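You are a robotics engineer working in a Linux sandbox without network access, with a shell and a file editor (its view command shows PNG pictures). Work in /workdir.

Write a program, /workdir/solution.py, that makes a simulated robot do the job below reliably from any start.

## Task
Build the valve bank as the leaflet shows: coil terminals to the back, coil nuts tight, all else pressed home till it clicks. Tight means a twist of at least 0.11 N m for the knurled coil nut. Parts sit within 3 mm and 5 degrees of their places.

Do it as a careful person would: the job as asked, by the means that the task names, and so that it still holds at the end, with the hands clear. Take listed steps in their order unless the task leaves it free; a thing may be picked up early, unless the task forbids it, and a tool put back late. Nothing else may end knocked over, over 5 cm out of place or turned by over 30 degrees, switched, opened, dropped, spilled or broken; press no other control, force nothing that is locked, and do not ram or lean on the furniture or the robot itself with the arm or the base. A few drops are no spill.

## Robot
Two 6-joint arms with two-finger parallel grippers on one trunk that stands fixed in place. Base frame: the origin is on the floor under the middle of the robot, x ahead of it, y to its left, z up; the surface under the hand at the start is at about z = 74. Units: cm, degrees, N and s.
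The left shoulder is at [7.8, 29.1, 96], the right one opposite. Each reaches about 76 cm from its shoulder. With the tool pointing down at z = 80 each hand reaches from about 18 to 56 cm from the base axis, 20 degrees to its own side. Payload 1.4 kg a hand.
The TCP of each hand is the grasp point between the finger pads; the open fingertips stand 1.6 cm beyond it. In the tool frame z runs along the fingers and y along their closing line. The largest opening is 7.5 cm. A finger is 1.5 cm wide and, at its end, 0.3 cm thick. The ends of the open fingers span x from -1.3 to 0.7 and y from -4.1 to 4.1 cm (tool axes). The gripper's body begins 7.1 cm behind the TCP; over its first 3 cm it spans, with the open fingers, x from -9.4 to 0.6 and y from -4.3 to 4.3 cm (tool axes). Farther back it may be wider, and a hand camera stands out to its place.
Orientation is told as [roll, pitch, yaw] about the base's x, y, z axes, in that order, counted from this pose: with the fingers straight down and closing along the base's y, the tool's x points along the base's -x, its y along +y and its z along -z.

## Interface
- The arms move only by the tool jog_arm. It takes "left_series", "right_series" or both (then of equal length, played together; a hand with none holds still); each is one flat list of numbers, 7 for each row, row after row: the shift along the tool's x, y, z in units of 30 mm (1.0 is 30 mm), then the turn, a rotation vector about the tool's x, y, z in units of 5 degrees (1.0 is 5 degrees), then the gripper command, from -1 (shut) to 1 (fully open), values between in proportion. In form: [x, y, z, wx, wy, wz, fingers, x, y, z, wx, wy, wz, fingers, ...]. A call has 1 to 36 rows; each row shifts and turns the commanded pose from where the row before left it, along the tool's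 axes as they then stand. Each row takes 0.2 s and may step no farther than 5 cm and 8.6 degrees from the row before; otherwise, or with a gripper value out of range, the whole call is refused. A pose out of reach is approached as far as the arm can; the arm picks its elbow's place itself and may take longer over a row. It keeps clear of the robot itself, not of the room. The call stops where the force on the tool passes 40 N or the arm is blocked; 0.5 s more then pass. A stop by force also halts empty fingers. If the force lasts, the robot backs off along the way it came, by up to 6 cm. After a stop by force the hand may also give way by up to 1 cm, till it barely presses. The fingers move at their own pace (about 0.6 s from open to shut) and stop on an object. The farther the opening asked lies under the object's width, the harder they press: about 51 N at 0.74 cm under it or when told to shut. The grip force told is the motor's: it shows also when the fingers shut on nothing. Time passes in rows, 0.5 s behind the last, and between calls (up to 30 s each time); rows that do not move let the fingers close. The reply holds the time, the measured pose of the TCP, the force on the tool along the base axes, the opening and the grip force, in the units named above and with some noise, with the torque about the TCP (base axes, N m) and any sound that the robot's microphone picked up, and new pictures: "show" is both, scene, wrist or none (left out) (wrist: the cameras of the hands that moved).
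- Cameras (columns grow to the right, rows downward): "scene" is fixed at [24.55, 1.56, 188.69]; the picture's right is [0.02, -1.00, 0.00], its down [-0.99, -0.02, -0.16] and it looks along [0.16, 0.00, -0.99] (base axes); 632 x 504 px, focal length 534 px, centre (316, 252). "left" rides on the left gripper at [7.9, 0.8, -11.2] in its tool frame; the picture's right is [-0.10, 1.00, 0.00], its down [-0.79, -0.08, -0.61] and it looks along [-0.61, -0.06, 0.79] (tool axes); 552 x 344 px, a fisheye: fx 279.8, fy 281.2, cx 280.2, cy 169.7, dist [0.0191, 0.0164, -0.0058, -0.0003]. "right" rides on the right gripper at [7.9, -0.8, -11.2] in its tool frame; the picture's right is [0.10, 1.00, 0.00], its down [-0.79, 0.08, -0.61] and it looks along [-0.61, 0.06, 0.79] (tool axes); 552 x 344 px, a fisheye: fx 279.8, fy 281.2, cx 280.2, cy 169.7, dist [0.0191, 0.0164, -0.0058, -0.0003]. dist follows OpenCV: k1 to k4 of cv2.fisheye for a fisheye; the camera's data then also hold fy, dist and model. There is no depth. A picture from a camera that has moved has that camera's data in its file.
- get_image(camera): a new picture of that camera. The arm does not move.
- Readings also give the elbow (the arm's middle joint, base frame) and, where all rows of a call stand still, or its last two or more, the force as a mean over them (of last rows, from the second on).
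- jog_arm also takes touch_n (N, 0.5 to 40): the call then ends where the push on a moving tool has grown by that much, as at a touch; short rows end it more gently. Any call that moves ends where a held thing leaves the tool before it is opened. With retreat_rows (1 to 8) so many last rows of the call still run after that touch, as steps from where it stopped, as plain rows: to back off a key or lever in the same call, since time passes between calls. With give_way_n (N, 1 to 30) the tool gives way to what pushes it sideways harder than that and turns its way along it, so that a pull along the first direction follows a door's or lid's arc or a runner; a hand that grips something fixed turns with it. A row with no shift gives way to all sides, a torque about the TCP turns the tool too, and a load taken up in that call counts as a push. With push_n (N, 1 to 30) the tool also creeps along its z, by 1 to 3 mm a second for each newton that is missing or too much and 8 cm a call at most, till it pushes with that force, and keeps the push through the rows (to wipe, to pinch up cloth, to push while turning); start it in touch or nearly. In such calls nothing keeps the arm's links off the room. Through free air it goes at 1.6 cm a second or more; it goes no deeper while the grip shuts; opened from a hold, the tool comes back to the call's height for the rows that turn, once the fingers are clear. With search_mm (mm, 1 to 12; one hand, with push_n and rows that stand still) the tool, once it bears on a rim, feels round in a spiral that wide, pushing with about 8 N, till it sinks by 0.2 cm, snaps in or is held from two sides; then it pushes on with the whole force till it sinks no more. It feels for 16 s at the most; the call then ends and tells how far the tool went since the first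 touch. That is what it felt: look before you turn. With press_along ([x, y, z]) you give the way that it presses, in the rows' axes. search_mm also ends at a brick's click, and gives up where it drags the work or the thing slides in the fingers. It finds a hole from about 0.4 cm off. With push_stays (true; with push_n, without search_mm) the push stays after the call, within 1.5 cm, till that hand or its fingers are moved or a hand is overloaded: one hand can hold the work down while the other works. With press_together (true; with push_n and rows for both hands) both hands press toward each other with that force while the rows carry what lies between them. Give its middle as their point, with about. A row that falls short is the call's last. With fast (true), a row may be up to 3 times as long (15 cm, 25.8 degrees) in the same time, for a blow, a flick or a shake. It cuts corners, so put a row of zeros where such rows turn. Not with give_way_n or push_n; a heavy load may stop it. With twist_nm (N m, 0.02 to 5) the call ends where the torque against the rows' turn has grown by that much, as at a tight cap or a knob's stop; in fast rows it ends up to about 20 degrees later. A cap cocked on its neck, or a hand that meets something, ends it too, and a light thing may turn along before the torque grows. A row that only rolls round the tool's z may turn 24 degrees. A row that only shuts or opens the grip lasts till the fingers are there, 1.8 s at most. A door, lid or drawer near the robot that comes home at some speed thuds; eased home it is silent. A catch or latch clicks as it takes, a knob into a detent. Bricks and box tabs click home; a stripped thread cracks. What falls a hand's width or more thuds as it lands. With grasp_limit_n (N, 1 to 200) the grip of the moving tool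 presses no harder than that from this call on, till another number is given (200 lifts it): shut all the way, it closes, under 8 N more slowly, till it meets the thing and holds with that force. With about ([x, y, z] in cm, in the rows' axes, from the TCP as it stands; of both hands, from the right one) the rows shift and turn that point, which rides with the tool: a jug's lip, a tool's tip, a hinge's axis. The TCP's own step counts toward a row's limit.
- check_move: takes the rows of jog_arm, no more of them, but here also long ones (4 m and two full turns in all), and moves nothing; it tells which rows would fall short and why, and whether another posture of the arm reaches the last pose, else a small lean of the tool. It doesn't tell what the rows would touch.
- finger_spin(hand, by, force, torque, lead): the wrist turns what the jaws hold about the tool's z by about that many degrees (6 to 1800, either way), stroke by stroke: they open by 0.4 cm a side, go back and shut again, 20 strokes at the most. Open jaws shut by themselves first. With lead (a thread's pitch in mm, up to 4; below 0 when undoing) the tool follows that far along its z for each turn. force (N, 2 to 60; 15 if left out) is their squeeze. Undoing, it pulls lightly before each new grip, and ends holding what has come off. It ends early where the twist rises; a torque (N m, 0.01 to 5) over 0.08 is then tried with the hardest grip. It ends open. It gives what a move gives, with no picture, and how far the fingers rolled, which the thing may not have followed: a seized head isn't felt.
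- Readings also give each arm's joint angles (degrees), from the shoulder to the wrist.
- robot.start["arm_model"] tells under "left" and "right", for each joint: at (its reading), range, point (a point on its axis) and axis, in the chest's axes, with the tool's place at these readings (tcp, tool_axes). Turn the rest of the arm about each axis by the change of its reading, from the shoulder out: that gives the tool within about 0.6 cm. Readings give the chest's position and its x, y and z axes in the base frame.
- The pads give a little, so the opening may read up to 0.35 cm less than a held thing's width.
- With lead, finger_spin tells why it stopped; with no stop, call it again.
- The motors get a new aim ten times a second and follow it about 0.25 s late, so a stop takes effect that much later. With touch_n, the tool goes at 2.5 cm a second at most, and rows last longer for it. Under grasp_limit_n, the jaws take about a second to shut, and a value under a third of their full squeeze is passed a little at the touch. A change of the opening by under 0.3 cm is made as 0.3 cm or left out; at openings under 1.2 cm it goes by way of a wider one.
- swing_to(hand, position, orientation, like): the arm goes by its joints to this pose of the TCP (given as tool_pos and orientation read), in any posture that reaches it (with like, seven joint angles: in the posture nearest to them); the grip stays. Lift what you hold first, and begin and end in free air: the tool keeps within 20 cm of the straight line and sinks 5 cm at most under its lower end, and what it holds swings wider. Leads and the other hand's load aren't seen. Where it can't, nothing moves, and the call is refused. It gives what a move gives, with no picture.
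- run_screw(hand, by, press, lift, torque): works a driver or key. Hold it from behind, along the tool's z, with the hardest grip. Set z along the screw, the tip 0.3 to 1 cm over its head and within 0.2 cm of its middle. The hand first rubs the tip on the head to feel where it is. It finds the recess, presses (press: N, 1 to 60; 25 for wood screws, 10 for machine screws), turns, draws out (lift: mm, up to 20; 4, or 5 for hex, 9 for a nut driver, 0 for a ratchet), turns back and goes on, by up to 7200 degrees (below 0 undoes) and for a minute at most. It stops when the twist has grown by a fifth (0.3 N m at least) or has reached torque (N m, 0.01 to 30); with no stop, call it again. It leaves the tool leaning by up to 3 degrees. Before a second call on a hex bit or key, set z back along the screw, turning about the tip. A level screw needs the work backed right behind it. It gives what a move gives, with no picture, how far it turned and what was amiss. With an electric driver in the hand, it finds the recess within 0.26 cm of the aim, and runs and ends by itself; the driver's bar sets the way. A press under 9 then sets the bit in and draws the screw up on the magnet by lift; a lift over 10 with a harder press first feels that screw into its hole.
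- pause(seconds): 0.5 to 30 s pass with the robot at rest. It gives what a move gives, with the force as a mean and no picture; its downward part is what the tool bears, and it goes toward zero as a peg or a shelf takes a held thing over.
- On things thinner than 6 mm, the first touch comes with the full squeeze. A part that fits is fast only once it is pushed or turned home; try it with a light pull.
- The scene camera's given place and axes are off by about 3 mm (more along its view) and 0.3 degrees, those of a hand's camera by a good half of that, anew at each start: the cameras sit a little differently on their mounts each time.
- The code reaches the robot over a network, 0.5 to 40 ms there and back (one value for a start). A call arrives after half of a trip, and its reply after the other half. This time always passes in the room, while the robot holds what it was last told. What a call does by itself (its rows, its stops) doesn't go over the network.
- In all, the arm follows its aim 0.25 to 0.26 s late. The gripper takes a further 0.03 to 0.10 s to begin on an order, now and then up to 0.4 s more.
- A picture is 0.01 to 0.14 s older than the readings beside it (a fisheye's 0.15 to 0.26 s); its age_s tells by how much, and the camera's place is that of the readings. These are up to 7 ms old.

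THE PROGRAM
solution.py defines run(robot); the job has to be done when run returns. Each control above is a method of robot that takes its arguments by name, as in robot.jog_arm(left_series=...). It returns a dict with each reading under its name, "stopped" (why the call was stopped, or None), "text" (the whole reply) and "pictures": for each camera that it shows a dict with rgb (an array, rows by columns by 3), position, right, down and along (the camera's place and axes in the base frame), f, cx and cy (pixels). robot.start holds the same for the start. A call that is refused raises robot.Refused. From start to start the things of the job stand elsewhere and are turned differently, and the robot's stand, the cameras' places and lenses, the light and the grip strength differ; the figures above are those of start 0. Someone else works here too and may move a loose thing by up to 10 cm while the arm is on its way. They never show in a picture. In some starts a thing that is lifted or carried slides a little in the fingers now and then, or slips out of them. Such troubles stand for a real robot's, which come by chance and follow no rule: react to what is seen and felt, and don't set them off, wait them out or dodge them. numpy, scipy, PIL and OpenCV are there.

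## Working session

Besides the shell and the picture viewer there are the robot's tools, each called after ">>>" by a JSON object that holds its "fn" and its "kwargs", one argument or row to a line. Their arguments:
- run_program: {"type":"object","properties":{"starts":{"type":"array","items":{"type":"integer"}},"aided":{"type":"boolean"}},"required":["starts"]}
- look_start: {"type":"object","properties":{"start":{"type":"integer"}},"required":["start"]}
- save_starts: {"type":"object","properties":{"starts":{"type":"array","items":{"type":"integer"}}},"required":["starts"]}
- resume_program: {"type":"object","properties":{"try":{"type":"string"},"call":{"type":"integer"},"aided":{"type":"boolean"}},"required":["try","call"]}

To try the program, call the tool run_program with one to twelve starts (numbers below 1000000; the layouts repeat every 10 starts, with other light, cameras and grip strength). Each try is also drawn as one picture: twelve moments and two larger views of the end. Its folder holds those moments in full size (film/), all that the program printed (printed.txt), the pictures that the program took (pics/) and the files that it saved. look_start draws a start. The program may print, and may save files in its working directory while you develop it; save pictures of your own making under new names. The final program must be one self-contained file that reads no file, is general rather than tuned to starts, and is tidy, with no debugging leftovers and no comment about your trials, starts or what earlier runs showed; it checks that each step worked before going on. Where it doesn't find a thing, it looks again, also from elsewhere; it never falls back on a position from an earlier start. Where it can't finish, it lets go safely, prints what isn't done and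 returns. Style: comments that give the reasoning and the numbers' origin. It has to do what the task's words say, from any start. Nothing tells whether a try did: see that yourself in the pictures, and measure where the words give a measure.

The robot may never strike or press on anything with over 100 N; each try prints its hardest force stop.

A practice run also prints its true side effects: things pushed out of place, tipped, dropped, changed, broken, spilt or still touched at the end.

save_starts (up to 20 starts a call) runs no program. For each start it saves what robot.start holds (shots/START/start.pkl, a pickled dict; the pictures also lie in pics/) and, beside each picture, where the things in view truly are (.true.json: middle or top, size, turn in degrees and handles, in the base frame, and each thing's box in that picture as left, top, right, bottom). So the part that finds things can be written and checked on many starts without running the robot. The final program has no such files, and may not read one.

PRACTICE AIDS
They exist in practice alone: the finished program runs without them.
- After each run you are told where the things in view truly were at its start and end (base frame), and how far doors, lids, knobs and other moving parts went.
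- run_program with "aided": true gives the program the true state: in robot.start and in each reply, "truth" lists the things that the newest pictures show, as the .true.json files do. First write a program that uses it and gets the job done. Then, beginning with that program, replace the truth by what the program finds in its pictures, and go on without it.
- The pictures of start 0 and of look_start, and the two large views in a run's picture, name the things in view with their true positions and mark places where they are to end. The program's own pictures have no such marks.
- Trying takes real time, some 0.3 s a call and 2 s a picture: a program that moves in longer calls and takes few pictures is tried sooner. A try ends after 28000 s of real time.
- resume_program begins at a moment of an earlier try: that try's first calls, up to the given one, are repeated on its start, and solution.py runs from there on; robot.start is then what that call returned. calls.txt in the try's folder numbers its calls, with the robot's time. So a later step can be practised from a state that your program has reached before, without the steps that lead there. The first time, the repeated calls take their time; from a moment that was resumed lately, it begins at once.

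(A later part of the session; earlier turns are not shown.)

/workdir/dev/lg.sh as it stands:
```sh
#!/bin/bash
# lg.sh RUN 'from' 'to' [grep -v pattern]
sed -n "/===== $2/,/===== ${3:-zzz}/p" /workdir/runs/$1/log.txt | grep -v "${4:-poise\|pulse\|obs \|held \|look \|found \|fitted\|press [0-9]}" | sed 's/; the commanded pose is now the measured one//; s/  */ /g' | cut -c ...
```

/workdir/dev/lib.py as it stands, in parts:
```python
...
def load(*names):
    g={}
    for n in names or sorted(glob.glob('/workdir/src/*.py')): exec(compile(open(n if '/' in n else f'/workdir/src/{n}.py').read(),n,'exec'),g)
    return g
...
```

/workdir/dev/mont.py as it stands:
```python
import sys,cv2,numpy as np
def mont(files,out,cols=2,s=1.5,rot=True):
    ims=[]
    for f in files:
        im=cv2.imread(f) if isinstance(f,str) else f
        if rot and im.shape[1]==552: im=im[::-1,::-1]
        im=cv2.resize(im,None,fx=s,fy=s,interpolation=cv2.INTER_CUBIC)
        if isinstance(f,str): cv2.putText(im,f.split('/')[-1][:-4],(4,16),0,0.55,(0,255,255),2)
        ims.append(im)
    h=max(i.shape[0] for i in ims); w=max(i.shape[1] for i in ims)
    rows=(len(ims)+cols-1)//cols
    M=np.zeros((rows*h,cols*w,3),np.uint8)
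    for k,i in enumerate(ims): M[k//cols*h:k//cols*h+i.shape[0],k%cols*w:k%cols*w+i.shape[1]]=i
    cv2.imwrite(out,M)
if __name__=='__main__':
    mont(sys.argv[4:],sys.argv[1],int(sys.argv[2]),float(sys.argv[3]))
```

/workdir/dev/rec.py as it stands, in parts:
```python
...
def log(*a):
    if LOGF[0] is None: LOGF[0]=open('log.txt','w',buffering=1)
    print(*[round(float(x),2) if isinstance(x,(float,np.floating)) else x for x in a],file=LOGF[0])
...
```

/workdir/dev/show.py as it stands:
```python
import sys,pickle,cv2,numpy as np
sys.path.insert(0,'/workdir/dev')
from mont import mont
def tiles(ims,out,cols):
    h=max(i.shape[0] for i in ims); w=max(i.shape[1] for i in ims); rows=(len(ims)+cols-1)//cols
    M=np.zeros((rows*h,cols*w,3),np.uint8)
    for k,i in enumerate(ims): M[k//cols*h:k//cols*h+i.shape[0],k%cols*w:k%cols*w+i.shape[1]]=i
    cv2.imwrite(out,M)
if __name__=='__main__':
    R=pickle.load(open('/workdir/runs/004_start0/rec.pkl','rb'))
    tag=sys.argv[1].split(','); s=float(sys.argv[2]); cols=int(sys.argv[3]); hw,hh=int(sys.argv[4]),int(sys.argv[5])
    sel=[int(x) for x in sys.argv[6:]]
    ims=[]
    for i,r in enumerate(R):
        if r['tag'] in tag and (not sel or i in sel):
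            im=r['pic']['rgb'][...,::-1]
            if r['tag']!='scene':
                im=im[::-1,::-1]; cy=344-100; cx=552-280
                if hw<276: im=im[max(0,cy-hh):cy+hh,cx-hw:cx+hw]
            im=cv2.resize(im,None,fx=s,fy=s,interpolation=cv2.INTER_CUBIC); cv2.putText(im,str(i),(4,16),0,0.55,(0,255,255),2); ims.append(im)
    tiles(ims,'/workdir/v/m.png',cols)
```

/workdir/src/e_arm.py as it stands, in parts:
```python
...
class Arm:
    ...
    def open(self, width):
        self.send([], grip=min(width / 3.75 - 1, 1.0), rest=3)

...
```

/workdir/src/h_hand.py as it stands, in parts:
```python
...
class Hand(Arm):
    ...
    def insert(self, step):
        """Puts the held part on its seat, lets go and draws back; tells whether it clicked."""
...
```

```bash
cd /workdir; cat > dev/pr.py <<'E'
import re,sys,glob
for run in sys.argv[1:]:
  for f in sorted(glob.glob(f'/workdir/runs/{run}*/log.txt')):
    print(f.split('/')[-2]); cur=[]; name=''
    for l in open(f):
        if l.startswith('====='): name=' '.join(l.split()[1:-3])
        m=re.match(r'\s+press (\d+) \[(.*?)\] \[(.*?)\] (\S+) (.*)',l)
        if m:
            z=float(m[2].split()[2]); F=float(m[3].split(',')[2]); cur.append((int(m[1]),z,F,'S' if 'snap' in m[5] else 'B' if 'blocked' in m[5] else 'F' if 'limit' in m[5] else ''))
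        elif cur and not l.lstrip().startswith('!!'):
            if not name.startswith(('coil','nut')): print('  ',name[:14].ljust(14),f'{cur[0][1]:.2f}',' '.join(f"{a}:{z-cur[0][1]:+.1f}/{F:.0f}{s}" for a,z,F,s in cur))
            cur=[]
E
python3 dev/pr.py 015
```

```text
015_start0
   blue valve     78.01 4:+0.0/8 8:-0.1/12 12:-0.2/15 16:-0.6/19S
   green valve    78.16 4:+0.0/4 8:-0.0/11 12:-0.2/13 16:-0.3/19 20:-0.8/22S
   yellow valve   78.16 4:+0.0/7 8:+0.0/9 12:-0.1/12 16:-0.2/17 20:-0.7/22S
   orange valve   78.12 4:+0.0/6 8:-0.1/9 12:-0.0/14 16:-0.3/17 20:-0.7/21S
   plate          77.60 4:+0.0/6 8:+0.0/10 12:+0.0/15 16:-0.0/16S
   stopper in the 79.49 4:+0.0/3 8:+0.0/9 12:-0.0/-1B 16:-0.0/-0B 20:-0.0/0B 24:-0.0/-1B
   stopper in the 79.37 30:+0.0/0F
   stopper in the 79.54 4:+0.0/5 8:+0.0/9 12:+0.0/12 16:-0.1/1B 20:-0.1/1B 24:-0.2/1S
   back silencer  76.67 4:+0.0/2 8:+0.0/10 12:-0.1/-0B 16:-0.2/2S
   front silencer 77.92 4:+0.0/9 8:+0.1/14 12:+0.0/1B 16:+0.0/0B 20:+0.0/1B 24:+0.0/-0B
   front silencer 77.87 4:+0.0/8 8:+0.1/10 12:+0.1/15 16:-0.0/0B 20:+0.0/-1B 24:+0.0/0B
   front silencer 77.73 4:+0.0/7 8:-1.2/8S
015_start3
   blue valve     78.03 4:+0.0/6 8:-0.0/10 12:-0.0/12 16:-0.2/16 20:-0.6/1S
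   green valve    78.18 4:+0.0/4 8:-0.1/10 12:-0.3/15 16:-0.6/18S
   yellow valve   78.12 4:+0.0/10 8:+0.0/14 12:-0.1/19 16:-0.6/21S
   orange valve   78.23 4:+0.0/4 8:-0.0/11 12:-0.0/16 16:-0.3/18 20:-0.7/1S
   plate          77.74 4:+0.0/13 8:+0.0/17 12:-0.0/20 16:-0.0/23 20:+0.0/28 24:-0.4/30
   plate          77.67 30:+0.0/3
   stopper in the 79.56 4:+0.0/6 8:+0.1/12 12:+0.1/17 16:+0.0/20 20:-0.0/25S
   stopper in the 79.58 4:+0.0/4 8:+0.1/9 12:-0.2/-1B 16:-0.2/-1B 20:-0.3/-3S
   back silencer  76.89 4:+0.0/5 8:-0.2/8 12:-0.2/14 16:-0.6/1S
   front silencer 76.86 4:+0.0/3 8:-0.1/9 12:-0.1/15 16:-0.1/18S
   gauge          77.76 4:+0.0/6 8:+0.1/10 12:-0.2/-1B 16:-0.2/-2B 20:-0.2/-0B 24:-0.2/0B
   gauge          77.75 4:+0.0/10 8:+0.1/13 12:+0.2/16 16:-0.2/-1B 20:-0.2/-0B 24:-0.1/1B
   gauge          77.77 4:+0.0/7 8:+0.1/13 12:-0.2/-0B 16:-0.2/0B 20:-0.1/-0B 24:-0.2/-1B
   gauge          77.75 4:+0.0/7 8:+0.1/11 12:-0.2/-0B 16:-0.2/0B 20:-0.2/0B 24:-0.1/1B
   gauge          77.66 4:+0.0/8 8:+0.0/12 12:+0.1/15 16:+0.1/21 20:+0.1/24 24:+0.1/27
   gauge          77.67 4:+0.0/8 8:+0.0/12 12:+0.0/16 16:+0.1/20 20:+0.1/24 24:-0.0/29
   gauge          77.65 4:+0.0/7 8:+0.0/12 12:+0.1/16 16:+0.1/20 20:+0.1/23 24:+0.1/28
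   gauge          77.65 4:+0.0/8 8:+0.0/12 12:+0.0/14 16:+0.1/20 20:+0.1/24 24:+0.0/27
   gauge          77.55 4:+0.0/10 8:+0.0/13 12:+0.0/16 16:-0.1/20 20:-0.1/23 24:-0.3/26
   gauge          77.57 4:+0.0/7 8:+0.0/10 12:+0.0/16 16:+0.0/20 20:-0.1/23 24:-0.4/26
   gauge          77.54 30:+0.0/-2B
   nipple         77.43 4:+0.0/6 8:+0.0/10 12:+0.1/12 16:+0.0/18 20:+0.0/21 24:+0.1/26
   nipple         77.48 4:+0.0/7 8:+0.0/11 12:+0.0/15 16:+0.0/17 20:+0.0/23 24:+0.1/25
   nipple         77.78 4:+0.0/7 8:+0.0/11 12:+0.0/15 16:+0.0/19 20:+0.0/21 24:+0.1/27
   nipple         76.92 4:+0.0/6 8:-0.0/11 12:+0.0/15 16:+0.0/19 20:+0.0/24 24:-0.0/26
   nipple         76.30 30:+0.0/3S
015_start5
   blue valve     78.14 4:+0.0/5 8:-0.1/10 12:-0.1/13 16:-0.3/18 20:-0.7/22S
   green valve    78.10 4:+0.0/4 8:+0.1/8 12:-0.1/12 16:-0.2/16 20:-0.5/20S
   yellow valve   78.09 4:+0.0/6 8:-0.0/9 12:-0.0/13 16:-0.2/18 20:-0.6/21S
   orange valve   78.07 4:+0.0/9 8:+0.0/12 12:+0.0/17 16:-0.1/20 20:-0.5/-1S
   plate          77.62 4:+0.0/5 8:-0.0/10 12:+0.0/14 16:-0.0/19S
   stopper in the 80.40 4:+0.0/11 8:+0.1/14 12:+0.0/18 16:+0.0/22 20:-0.0/1B 24:-0.0/1B
   stopper in the 80.30 4:+0.0/7 8:-0.7/9 12:-0.7/15 16:-0.8/-0B 20:-1.0/-0S
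   stopper in the 80.35 4:+0.0/10 8:+0.1/12 12:+0.1/18 16:-0.1/23 20:+0.0/0B 24:-0.0/-1B
   stopper in the 79.66 4:+0.0/2 8:-0.2/7 12:-0.2/15 16:-0.3/19 20:-0.4/1S
   back silencer  76.60 4:+0.0/3 8:-0.2/9 12:-0.2/13S
   front silencer 77.90 4:+0.0/8 8:+0.0/12 12:+0.0/17 16:-0.0/20 20:-0.1/25 24:-0.4/28
   front silencer 77.88 4:+0.0/8 8:+0.0/11 12:+0.0/16 16:+0.0/21 20:-0.1/25 24:-0.4/27
   front silencer 77.89 4:+0.0/8 8:+0.0/12 12:+0.0/17 16:+0.0/19 20:-0.1/24 24:-0.4/28
   front silencer 77.85 4:+0.0/7 8:+0.0/10 12:+0.0/17 16:+0.0/18 20:-0.0/24 24:-0.4/26
   front silencer 76.49 4:+0.0/5 8:+0.0/10 12:-0.1/13S
   front silencer 81.12 5:+0.0/8 10:+0.0/15 15:+0.0/19 20:-0.0/23 24:-0.1/28 30:-0.0/4
   front silencer 81.11 5:+0.0/6 10:+0.0/13 15:+0.0/19 20:+0.0/24 24:-0.1/27 30:-0.1/6
   front silencer 81.11 5:+0.0/7 10:+0.0/14 15:+0.1/19 20:+0.0/24 24:-0.2/27 30:-0.0/5
   front silencer 81.11 5:+0.0/6 10:+0.0/12 15:+0.0/20 20:+0.1/24 24:-0.1/27 30:-0.0/7
   front silencer 81.12 5:+0.0/7 10:+0.0/13 15:+0.0/18 20:+0.0/24 24:-0.0/27 30:-0.0/5
   front silencer 81.09 5:+0.0/7 10:+0.0/14 15:+0.0/18 20:+0.1/23 24:-0.1/27 30:-0.0/6
   front silencer 81.10 5:+0.0/7 10:+0.0/12 15:+0.1/17 20:+0.1/23 24:-0.1/28 30:-0.0/5
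   front silencer 81.09 5:+0.0/7 10:+0.0/13 15:+0.1/18 20:+0.0/24 24:-0.0/28 30:-0.0/6
   front silencer 81.12 5:+0.0/8 10:+0.0/13 15:+0.0/18 20:+0.0/23 24:-0.1/27 30:-0.0/6
   front silencer 81.09 5:+0.0/8 10:+0.0/14 15:+0.1/19 20:+0.0/23 24:-0.0/28 30:-0.0/6
   front silencer 81.12 5:+0.0/7 10:-0.0/12 15:+0.0/17 20:+0.0/23 24:-0.1/26 30:-0.1/5
   front silencer 81.10 5:+0.0/7 10:+0.0/13 15:+0.1/18 20:+0.0/23 24:-0.1/27 30:-0.0/5
   front silencer 81.13 5:+0.0/7 10:-0.0/12 15:-0.0/20 20:-0.1/25 24:-0.1/28 30:-0.1/6
   front silencer 81.10 5:+0.0/6 10:+0.0/13 15:+0.1/20 20:+0.0/23 24:-0.0/27 30:-0.0/7
   front silencer 81.09 5:+0.0/7 10:+0.0/16 15:+0.1/20 20:+0.0/23 24:-0.0/26 30:+0.0/6
015_start6
   blue valve     78.06 4:+0.0/5 8:-0.0/9 12:-0.2/13 16:-0.2/18 20:-0.6/21S
   green valve    78.08 4:+0.0/5 8:-0.0/8 12:-0.1/13 16:-0.2/17 20:-0.7/20S
   yellow valve   78.12 4:+0.0/5 8:-0.0/9 12:-0.2/12 16:-0.2/17 20:-0.7/20S
   orange valve   78.07 4:+0.0/6 8:+0.0/11 12:+0.0/14 16:-0.2/18 20:-0.6/20S
   plate          77.58 4:+0.0/6 8:-0.0/9 12:-0.0/14 16:-0.1/19S
   stopper in the 80.17 4:+0.0/8 8:+0.0/12 12:+0.0/17 16:+0.1/21 20:+0.1/24 24:-0.2/28
   stopper in the 80.22 30:+0.0/4
   stopper in the 79.71 4:+0.0/4 8:-0.3/9 12:-0.3/14 16:-0.4/20 20:-0.5/23S
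   back silencer  77.98 4:+0.0/7 8:+0.0/11 12:+0.1/16 16:+0.1/20 20:+0.1/23 24:+0.0/27
   back silencer  78.01 4:+0.0/7 8:+0.0/11 12:+0.0/15 16:+0.1/19 20:+0.1/23 24:+0.1/26
   back silencer  77.99 4:+0.0/7 8:+0.0/13 12:+0.1/15 16:+0.1/20 20:+0.1/22 24:+0.1/28
   back silencer  77.99 4:+0.0/7 8:+0.0/11 12:+0.0/15 16:+0.1/19 20:+0.1/22 24:+0.1/26
   back silencer  76.86 4:+0.0/3 8:-0.2/7 12:-0.3/14 16:-0.5/17S
   front silencer 77.97 4:+0.0/8 8:+0.0/11 12:+0.1/15 16:+0.1/18 20:+0.1/23 24:+0.1/26
   front silencer 78.07 4:+0.0/7 8:-0.0/11 12:+0.0/16 16:+0.1/18 20:+0.1/22 24:+0.1/27
   front silencer 78.04 4:+0.0/7 8:+0.0/11 12:+0.0/13 16:+0.1/19 20:+0.1/22 24:+0.1/26
   front silencer 78.02 4:+0.0/6 8:+0.0/12 12:+0.0/15 16:+0.1/20 20:+0.1/24 24:+0.1/27
   front silencer 78.03 4:+0.0/7 8:+0.0/11 12:+0.0/16 16:+0.1/20 20:+0.1/24 24:+0.0/27
   front silencer 78.07 4:+0.0/7 8:-0.0/11 12:+0.0/15 16:+0.0/18 20:+0.1/22 24:+0.1/27
   front silencer 78.03 4:+0.0/7 8:-0.0/11 12:+0.0/15 16:+0.1/18 20:+0.1/23 24:+0.0/27
   front silencer 78.04 4:+0.0/7 8:-0.0/11 12:+0.0/14 16:+0.1/19 20:+0.1/23 24:+0.1/27
   front silencer 78.01 4:+0.0/7 8:+0.0/10 12:+0.0/15 16:+0.1/18 20:+0.1/22 24:+0.0/27
   front silencer 78.04 4:+0.0/6 8:-0.0/10 12:+0.0/14 16:+0.1/18 20:+0.1/23 24:+0.1/26
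   front silencer 78.02 4:+0.0/6 8:-0.0/10 12:+0.0/15 16:+0.0/19 20:+0.1/22 24:+0.1/26
   front silencer 78.02 4:+0.0/7 8:-0.0/10 12:+0.0/14 16:+0.1/18 20:+0.1/22 24:+0.1/26
   front silencer 78.03 4:+0.0/6 8:+0.0/12 12:+0.0/14 16:+0.1/19 20:+0.1/22 24:+0.0/27
   front silencer 78.04 4:+0.0/7 8:+0.0/11 12:+0.0/14 16:+0.1/19 20:+0.1/22 24:+0.1/25
   front silencer 78.03 4:+0.0/7 8:-0.0/11 12:+0.0/14 16:+0.1/19 20:+0.1/23 24:+0.1/26
   front silencer 78.03 4:+0.0/7 8:-0.0/10 12:+0.0/16 16:+0.1/19 20:+0.1/22 24:+0.1/27
   front silencer 77.95 4:+0.0/7 8:+0.0/11 12:+0.0/15 16:+0.1/20 20:+0.1/23 24:+0.1/27
   front silencer 78.03 4:+0.0/7 8:-0.0/11 12:+0.0/15 16:+0.0/18 20:+0.1/22 24:+0.1/27
   front silencer 77.97 4:+0.0/7 8:+0.0/11 12:+0.0/14 16:+0.1/19 20:+0.1/24 24:+0.1/26
   front silencer 77.98 4:+0.0/7 8:+0.0/11 12:+0.0/14 16:+0.1/20 20:+0.1/22 24:+0.1/27
   front silencer 77.95 4:+0.0/7 8:+0.0/11 12:+0.0/15 16:+0.1/20 20:+0.1/24 24:+0.0/26
   front silencer 78.01 4:+0.0/7 8:+0.0/10 12:+0.0/14 16:+0.1/20 20:+0.1/22 24:+0.1/27
   front silencer 78.05 4:+0.0/8 8:-0.0/12 12:+0.0/15 16:+0.0/20 20:+0.1/22 24:+0.1/27
   front silencer 78.05 4:+0.0/6 8:+0.0/11 12:+0.0/15 16:+0.1/19 20:+0.1/24 24:+0.1/28
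```

```bash
cd /workdir; dev/lg.sh 015_start6 'back silencer' '' 'poise\|pulse\|obs \|found \|fitted\|press [0-9]' | head -70 | cut -c1-150
```

```text
===== back silencer 761.1 2616.0 1416
 pick silencer R [ 62.24 -32.48 74.86] lean 25.0 yaw 8.25 w 4.6 $ 0.25 26.11 False False
 look 254 pick silencer 2624.7
 find silencer 2.32 [ 0. 0. -0.] 0
 pick silencer R [ 62.13 -32.57 74.86] lean 40.0 yaw -77.7 w 1.72 $ 4.15 10.05 True False
 look 255 pick silencer 2632.9
 find silencer 2.8 [0. 0.25 0. ] 0
 pick silencer R [ 62.26 -32.38 74.86] lean 40.0 yaw -77.65 w 1.72 $ 6.29 12.19 True False
 look 256 pick silencer 2635.1
 touch True 0.04 -0.13
 grasp silencer width 0.0 1.72 46.0 [-0.73 -0.06 -1.62 0.16 1.1 0.03]
SNAG back silencer the fingers missed the part
 look 257 survey
 pick silencer R [ 45.41 -45.32 74.86] lean 40.0 yaw -68.16 w 1.72 $ 1.7 7.6 True False
 look 258 pick silencer 2665.7
 find silencer 2.62 [ 0. -0.25 -0. ] 0
 pick silencer R [ 45.42 -45.5 74.86] lean 30.0 yaw -72.22 w 1.72 $ 1.14 12.13 True False
 look 259 pick silencer 2668.2
 touch True 0.08 0.02
 grasp silencer width 1.66 1.72 60.5 [ 0.14 -0.16 0.06 0.58 -0.46 -0.62]
 look 260 pick silencer 2676.6
 held 0 0.0 0.77 113 [ 0.03 -0.03 0.02 -0.19 -0.06 -0.03]
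SNAG back silencer the part sits askew in the fingers
 look 261 insert back silencer 2689.1
 held 0 0.0 0.64 119 [-0.01 -0.01 0.03 1.03 -0.58 0.05]
 held 0 -0.5 0.82 114 [-0.1 -0.14 0.07 0.45 -0.28 -0.04]
 look 262 survey
 pick silencer R [36.23 -0.01 74.86] lean 40.0 yaw 60.43 w 1.72 $ 1.0 6.9 True False
 look 263 pick silencer 2719.8
 find silencer 2.22 [ 0. 0.25 -0. ] 0
 pick silencer R [36.19 0.06 74.86] lean 40.0 yaw 58.83 w 1.72 $ 1.0 6.9 True False
 look 264 pick silencer 2722.6
 touch True 0.04 0.1
 grasp silencer width 1.63 1.72 60.1 [-0.04 -0.15 -0.06 -0.36 -0.03 0.1 ]
 look 265 pick silencer 2730.0
 held 0 0.0 0.54 98 [ 0.01 0.01 -0.01 -0.03 0.02 0.14]
 look 266 insert back silencer 2742.5
 held 0 0.0 0.22 107 [-0.01 0.01 0.31 -0.18 0.05 -0.01]
 held 12 0.0 0.49 61 [ 0.18 0.62 0.2 10.65 -2.86 0.56]
 look 267 insert back silencer 2750.3
 held 0 0.0 0.94 78 [-0.03 -0.05 0.52 -2.42 0.58 -0.04]
 look 268 insert back silencer 2755.2
 held 0 0.0 0.97 75 [-0. 0.02 0.04 0.17 -0.12 0.01]
 entry 2 [ 0.47 -0.16 1.15 -2.75 -1.05 -0.13]
 pressed back silencer False [ 0.21 -0.24 1.75 -2.93 -0.86 75.82]
 look 269 insert back silencer 2770.8
 held 0 0.0 0.92 74 [-0. -0. 0.01 0.01 0. 0. ]
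 look 270 insert back silencer 2774.4
 held 0 0.0 0.96 75 [-0. 0. 0.01 0. -0. 0. ]
 look 271 insert back silencer 2777.4
 held 0 0.0 0.95 76 [ 0. 0. 0.01 0.06 -0. 0. ]
 entry 2 [ 0.31 -0.15 0.67 -0.75 -1.16 -0.03]
 pressed back silencer False [ 0.34 -0.15 1.83 -0.7 -2.13 89.57]
 look 272 insert back silencer 2789.2
 held 0 0.0 0.91 76 [ 0. 0.01 0.01 0.12 -0.01 0. ]
 look 273 insert back silencer 2794.7
 held 0 0.0 0.97 72 [-0. -0. -0.02 -0.06 0. -0. ]
 entry 1 [ 0.37 -0.1 0.89 -0.64 -1.13 -0.18]
 pressed back silencer False [ 0.4 -0.01 1.8 0.01 -1.78 89.57]
 look 274 insert back silencer 2806.4
 held 0 0.0 0.88 73 [ 0. 0. 0.02 0.06 -0. 0. ]
 look 275 insert back silencer 2810.0
 held 0 0.0 0.94 72 [-0. -0. -0.01 -0.03 -0. 0. ]
 look 276 insert back silencer 2812.0
 held 0 0.0 0.96 72 [-0. -0. -0. -0.07 0.01 -0. ]
 entry 2 [ 0.35 -0.14 0.78 -0.09 -0.93 -0.52]
 pressed back silencer False [ 0.26 -0.07 1.86 0.36 -2.38 88.98]
SNAG back silencer the part does not find its seat
 look 277 insert back silencer 2833.6
 held 0 0.0 0.64 74 [-0. -0.01 0.02 -0.05 0.02 0.04]
```

```bash
cd /workdir; python3 dev/rv.py 015_start6 2.3 3 255 256 261 265 266 268
```

```text
(no output)
```

View /workdir/v/m.png

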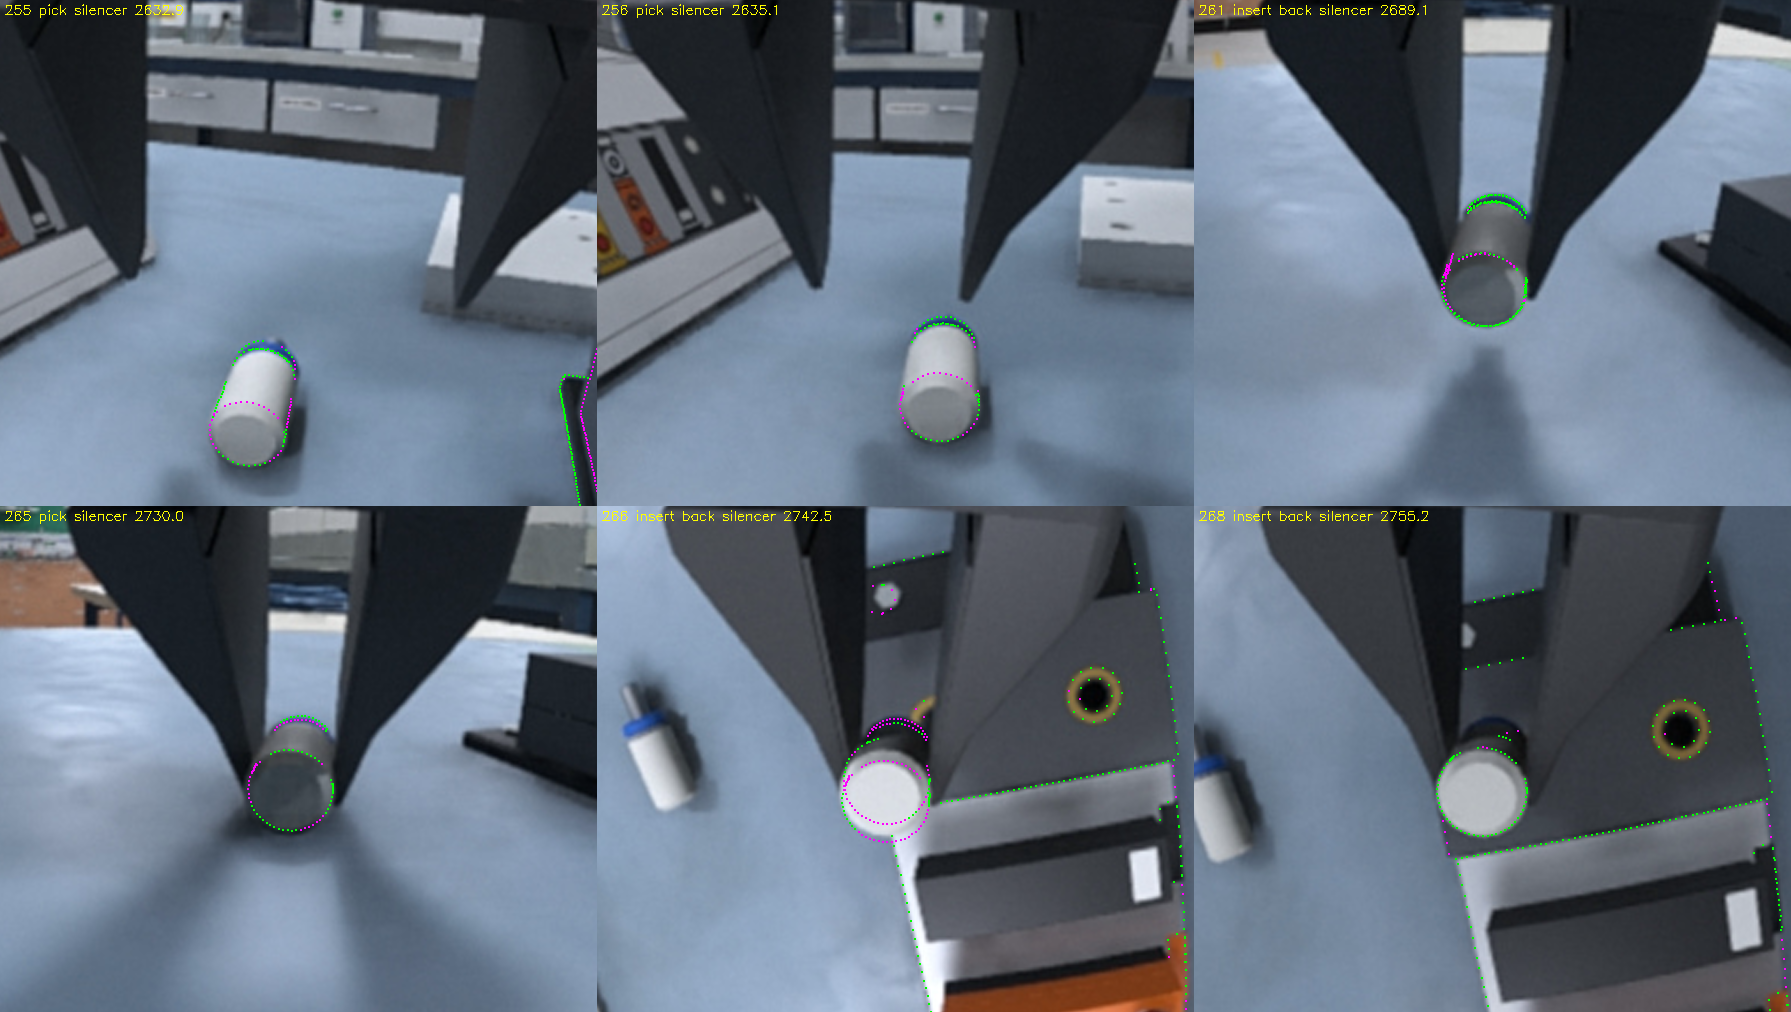

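```bash
cd /workdir; for r in 0 3 5; do echo start $r; grep "look .* \(insert\|check\) \(stopper\|back\|front\|gauge\|nipple\)" runs/015_start$r/log.txt | awk '{printf "%s:%s%s ",$2,substr($3,1,1),substr($4,1,2)}'; echo; done; dev/lg.sh 015_start3 'gauge' '' | head -70 | cut -c1-150
```

```text
start 0
248:ist 249:ist 250:ist 251:cst 259:ist 260:ist 261:ist 262:cst 270:iba 271:iba 272:iba 273:cba 281:ifr 282:ifr 283:ifr 284:ifr 285:ifr 286:ifr 287:ifr 288:cfr 
start 3
210:ist 211:ist 212:cst 216:ist 217:ist 218:ist 219:cst 230:iba 231:iba 232:cba 240:ifr 241:ifr 242:ifr 243:cfr 247:iga 248:iga 249:iga 250:iga 251:iga 252:iga 253:iga 254:iga 255:iga 256:iga 257:iga 262:iga 267:iga 268:iga 269:iga 270:iga 271:iga 272:iga 273:iga 274:iga 275:iga 276:iga 281:iga 282:iga 283:iga 284:iga 285:iga 286:iga 287:iga 288:cga 289:cga 307:ini 312:ini 313:ini 314:ini 315:ini 316:ini 317:ini 318:ini 319:ini 320:ini 321:ini 322:cni 323:cni 
start 5
213:ist 214:ist 215:ist 216:ist 217:ist 218:cst 222:ist 223:ist 224:ist 225:ist 226:ist 227:ist 228:ist 229:ist 230:cst 234:iba 235:iba 236:iba 237:cba 241:ifr 242:ifr 243:ifr 244:ifr 245:ifr 246:ifr 247:ifr 248:ifr 249:ifr 250:ifr 251:ifr 252:ifr 257:ifr 258:ifr 259:cfr 260:cfr 261:cfr 262:cfr 263:cfr 264:cfr 266:cfr 267:cfr 268:cfr 269:cfr 270:cfr 271:cfr 273:cfr 274:cfr 275:cfr 276:cfr 277:cfr 278:cfr 280:cfr 281:cfr 282:cfr 283:cfr 284:cfr 285:cfr 287:cfr 288:cfr 289:cfr 290:cfr 291:cfr 292:cfr 
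===== gauge 2044.3 2497.3 1275
 pick gauge R [ 50.16 -48.53 76.09] lean 50.0 yaw -0.0 w 3.9 $ 1.78 6.14 True False
 find gauge 2.19 [-0.56 -0.28 -0. ] 0
 pick gauge R [ 50.12 -48.66 76.09] lean 50.0 yaw -7.55 w 3.9 $ 1.78 6.14 True False
 touch False 2.41 2.66
 grasp gauge width 3.84 3.9 51.8 [-0.03 0.06 -0.22 0.39 0.41 0.15]
 entry 1 [ 0.09 0.13 0.66 0.42 -0.11 0.51]
 !! ['stopped in row 2 (right hand): the arm was blocked']
 !! ['stopped in row 5 (right hand): the arm was blocked']
 !! ['stopped in row 6 (right hand): the arm was blocked']
 !! ['stopped in row 6 (right hand): the arm was blocked']
 pressed gauge False [ 0.12 -0.11 1.36 -0.6 0.17 -44.8 ]
 entry 2 [ 0.19 0.16 0.76 0.68 0.04 -0.4 ]
 !! ['stopped in row 2 (right hand): the arm was blocked']
 !! ['stopped in row 6 (right hand): the arm was blocked']
 !! ['stopped in row 6 (right hand): the arm was blocked']
 pressed gauge False [ 0.08 -0.03 1.36 1.65 -0.27 -45.67]
 entry 1 [ 0.03 0.07 0.36 -0.23 0.18 -0.11]
 !! ['stopped in row 2 (right hand): the arm was blocked']
 !! ['stopped in row 5 (right hand): the arm was blocked']
 !! ['stopped in row 6 (right hand): the arm was blocked']
 !! ['stopped in row 6 (right hand): the arm was blocked']
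 pressed gauge False [ 0.14 0.03 1.35 0.37 0. -45.48]
 entry 2 [ 0.06 0.1 0.63 0.57 -0.35 0.43]
 !! ['stopped in row 2 (right hand): the arm was blocked']
 !! ['stopped in row 5 (right hand): the arm was blocked']
 !! ['stopped in row 6 (right hand): the arm was blocked']
 !! ['stopped in row 6 (right hand): the arm was blocked']
 pressed gauge False [ -0.1 -0.06 1.36 0.52 -0.25 -44.79]
SNAG gauge the part does not find its seat
 pick gauge L [35.08 -7.01 75.51] lean 4.73 yaw -82.32 w 3.9 $ 0.13 3.31 True False
 find gauge 3.27 [0. 0. 0.] 1
 pick gauge L [35.11 -7. 75.51] lean 4.73 yaw -84.7 w 3.9 $ 0.14 3.32 True False
 touch False 1.11 0.8
 grasp gauge width 3.84 3.9 51.8 [ 0.9 -0.86 1.03 -1.61 0.24 0.48]
SNAG gauge the part sits askew in the fingers
 pick gauge L [34.85 0.31 75.51] lean 15.27 yaw -134.96 w 3.9 $ 0.03 2.81 True False
 find gauge 2.99 [0. 0. 0.] 1
 pick gauge L [34.93 0.27 75.51] lean 15.27 yaw -135.15 w 3.9 $ 0.03 2.81 True False
 touch False 0.44 0.5
 grasp gauge width 3.84 3.9 52.2 [ 0.02 0.2 -0.05 0.09 0.31 0.91]
 entry 1 [ 0.2 -0.03 0.52 0. -0.64 -0.19]
 pressed gauge False [ 0.17 -0.3 1.52 -0.03 -3.15 -107.43]
 entry 1 [ 0.32 -0.06 0.89 -0.9 -0.83 0.35]
 pressed gauge False [ -0.01 -0.2 1.41 -0.15 -4.14 -106.97]
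 entry 2 [ 0.2 0.04 0.48 -0.28 -0.44 0.17]
 pressed gauge False [ 0.23 -0.06 1.49 0.24 -3.69 -106.4 ]
 entry 1 [ 0.29 -0.01 0.69 -1. -0.67 0.55]
 pressed gauge False [ -0.07 -0.09 1.44 -0.59 -4.5 -106.45]
SNAG gauge the part does not find its seat
 pick gauge L [35.54 6.89 75.51] lean -15.27 yaw -119.4 w 3.9 $ 0.71 2.11 True False
 find gauge 2.74 [0. 0. 0.] 1
 pick gauge L [35.56 6.93 75.51] lean -15.27 yaw -119.05 w 3.9 $ 0.71 2.11 True False
 touch False 1.17 1.01
 grasp gauge width 3.86 3.9 51.3 [ 0.29 -0.05 0.15 -0.07 -0.08 0.18]
 entry 3 [ 0.34 -0.04 0.88 -1.36 -1.21 -0.16]
 pressed gauge False [ -0.18 0. 0.98 -1.03 -1.65 -105.23]
 entry 2 [ 0.36 -0.05 0.98 -0.54 -1.31 0. ]
 pressed gauge False [ -0.11 -0.05 0.95 -0.79 -0.28 -105. ]
 !! ['stopped in row 12 (left hand): the arm was blocked']
 off gauge [-0.02 0.03 -0.15 -0.61 -0.99 -0. ] [([50.5, 13.0, 78.5], 102.0, 0)]
===== nipple 2932.0 2642.4 1498
 pick nipple R [ 71.31 -26.97 74.85] lean 40.0 yaw -0.1 w 1.7 $ 7.68 32.76 False False
 find nipple 2.18 [-0.25 -0.25 -0. ] 0
 pick nipple R [ 71.19 -27.24 74.85] lean 40.0 yaw 4.68 w 1.7 $ 6.37 31.45 False False
 !! ['right hand out of reach, approached as far as the arm can: row 1 (row 1: the arm is stretched; short by 1.1 cm and 2.0 degrees)']
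SNAG nipple the arm was stopped
 pick nipple R [ 71.32 -26.96 74.85] lean 40.0 yaw -0.31 w 1.7 $ 7.81 32.89 False False
 find nipple 2.1 [-0.51 0. -0. ] 0
 pick nipple R [ 70.99 -26.98 74.85] lean 40.0 yaw 5.08 w 1.7 $ 5.17 30.24 False False
```

```bash
cd /workdir; cat > dev/zoom.py <<'E'
# zoom.py scale cols RUN:idx[:cx:cy] ... ; crop 110x110 px round the fingertips
import sys,pickle,cv2,numpy as np,glob
sys.path.insert(0,'/workdir/dev')
from show import tiles
s=float(sys.argv[1]); cols=int(sys.argv[2]); ims=[]; C={}; plain='plain' in sys.argv
for x in sys.argv[3:]:
    if x=='plain': continue
    run,i,*c=x.split(':'); cx,cy,h=(list(map(int,c))+[282,140,65][len(c):])
    if run not in C: C[run]=pickle.load(open(glob.glob('/workdir/runs/'+run+'*')[0]+'/rec.pkl','rb'))
    r=C[run][int(i)]; rgb=cv2.imdecode(np.frombuffer(r['pic']['rgb'],np.uint8),1)
    im=cv2.resize(np.ascontiguousarray(rgb[...,::-1]),None,fx=s,fy=s,interpolation=cv2.INTER_CUBIC)
    im=(255*(im/255.)**0.7).astype(np.uint8)
    for f in [] if plain else r['fits']:
        for p,g in zip(f['pixels'],f['matched']):
            u,v=np.rint((p+.5)*s-.5).astype(int); im[v-1:v+1,u-1:u+1]=(0,255,0) if g>0.3 else (255,0,255)
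    im=np.ascontiguousarray(im[int((cy-h)*s):int((cy+h)*s),int((cx-h)*s):int((cx+h)*s)][::-1,::-1])
    cv2.putText(im,f"{x} {r['tag']}",(4,14),0,0.45,(0,255,255),1); ims.append(im)
tiles(ims,'/workdir/v/m.png',cols)
E
python3 dev/zoom.py 3.4 4 015_start0:250 015_start0:272 015_start0:282 015_start0:273:282:110 015_start3:248 015_start3:283 015_start3:313 015_start3:321 015_start3:323:282:100 015_start5:215 015_start5:243 015_start0:251:282:100
```

```text
(no output)
```

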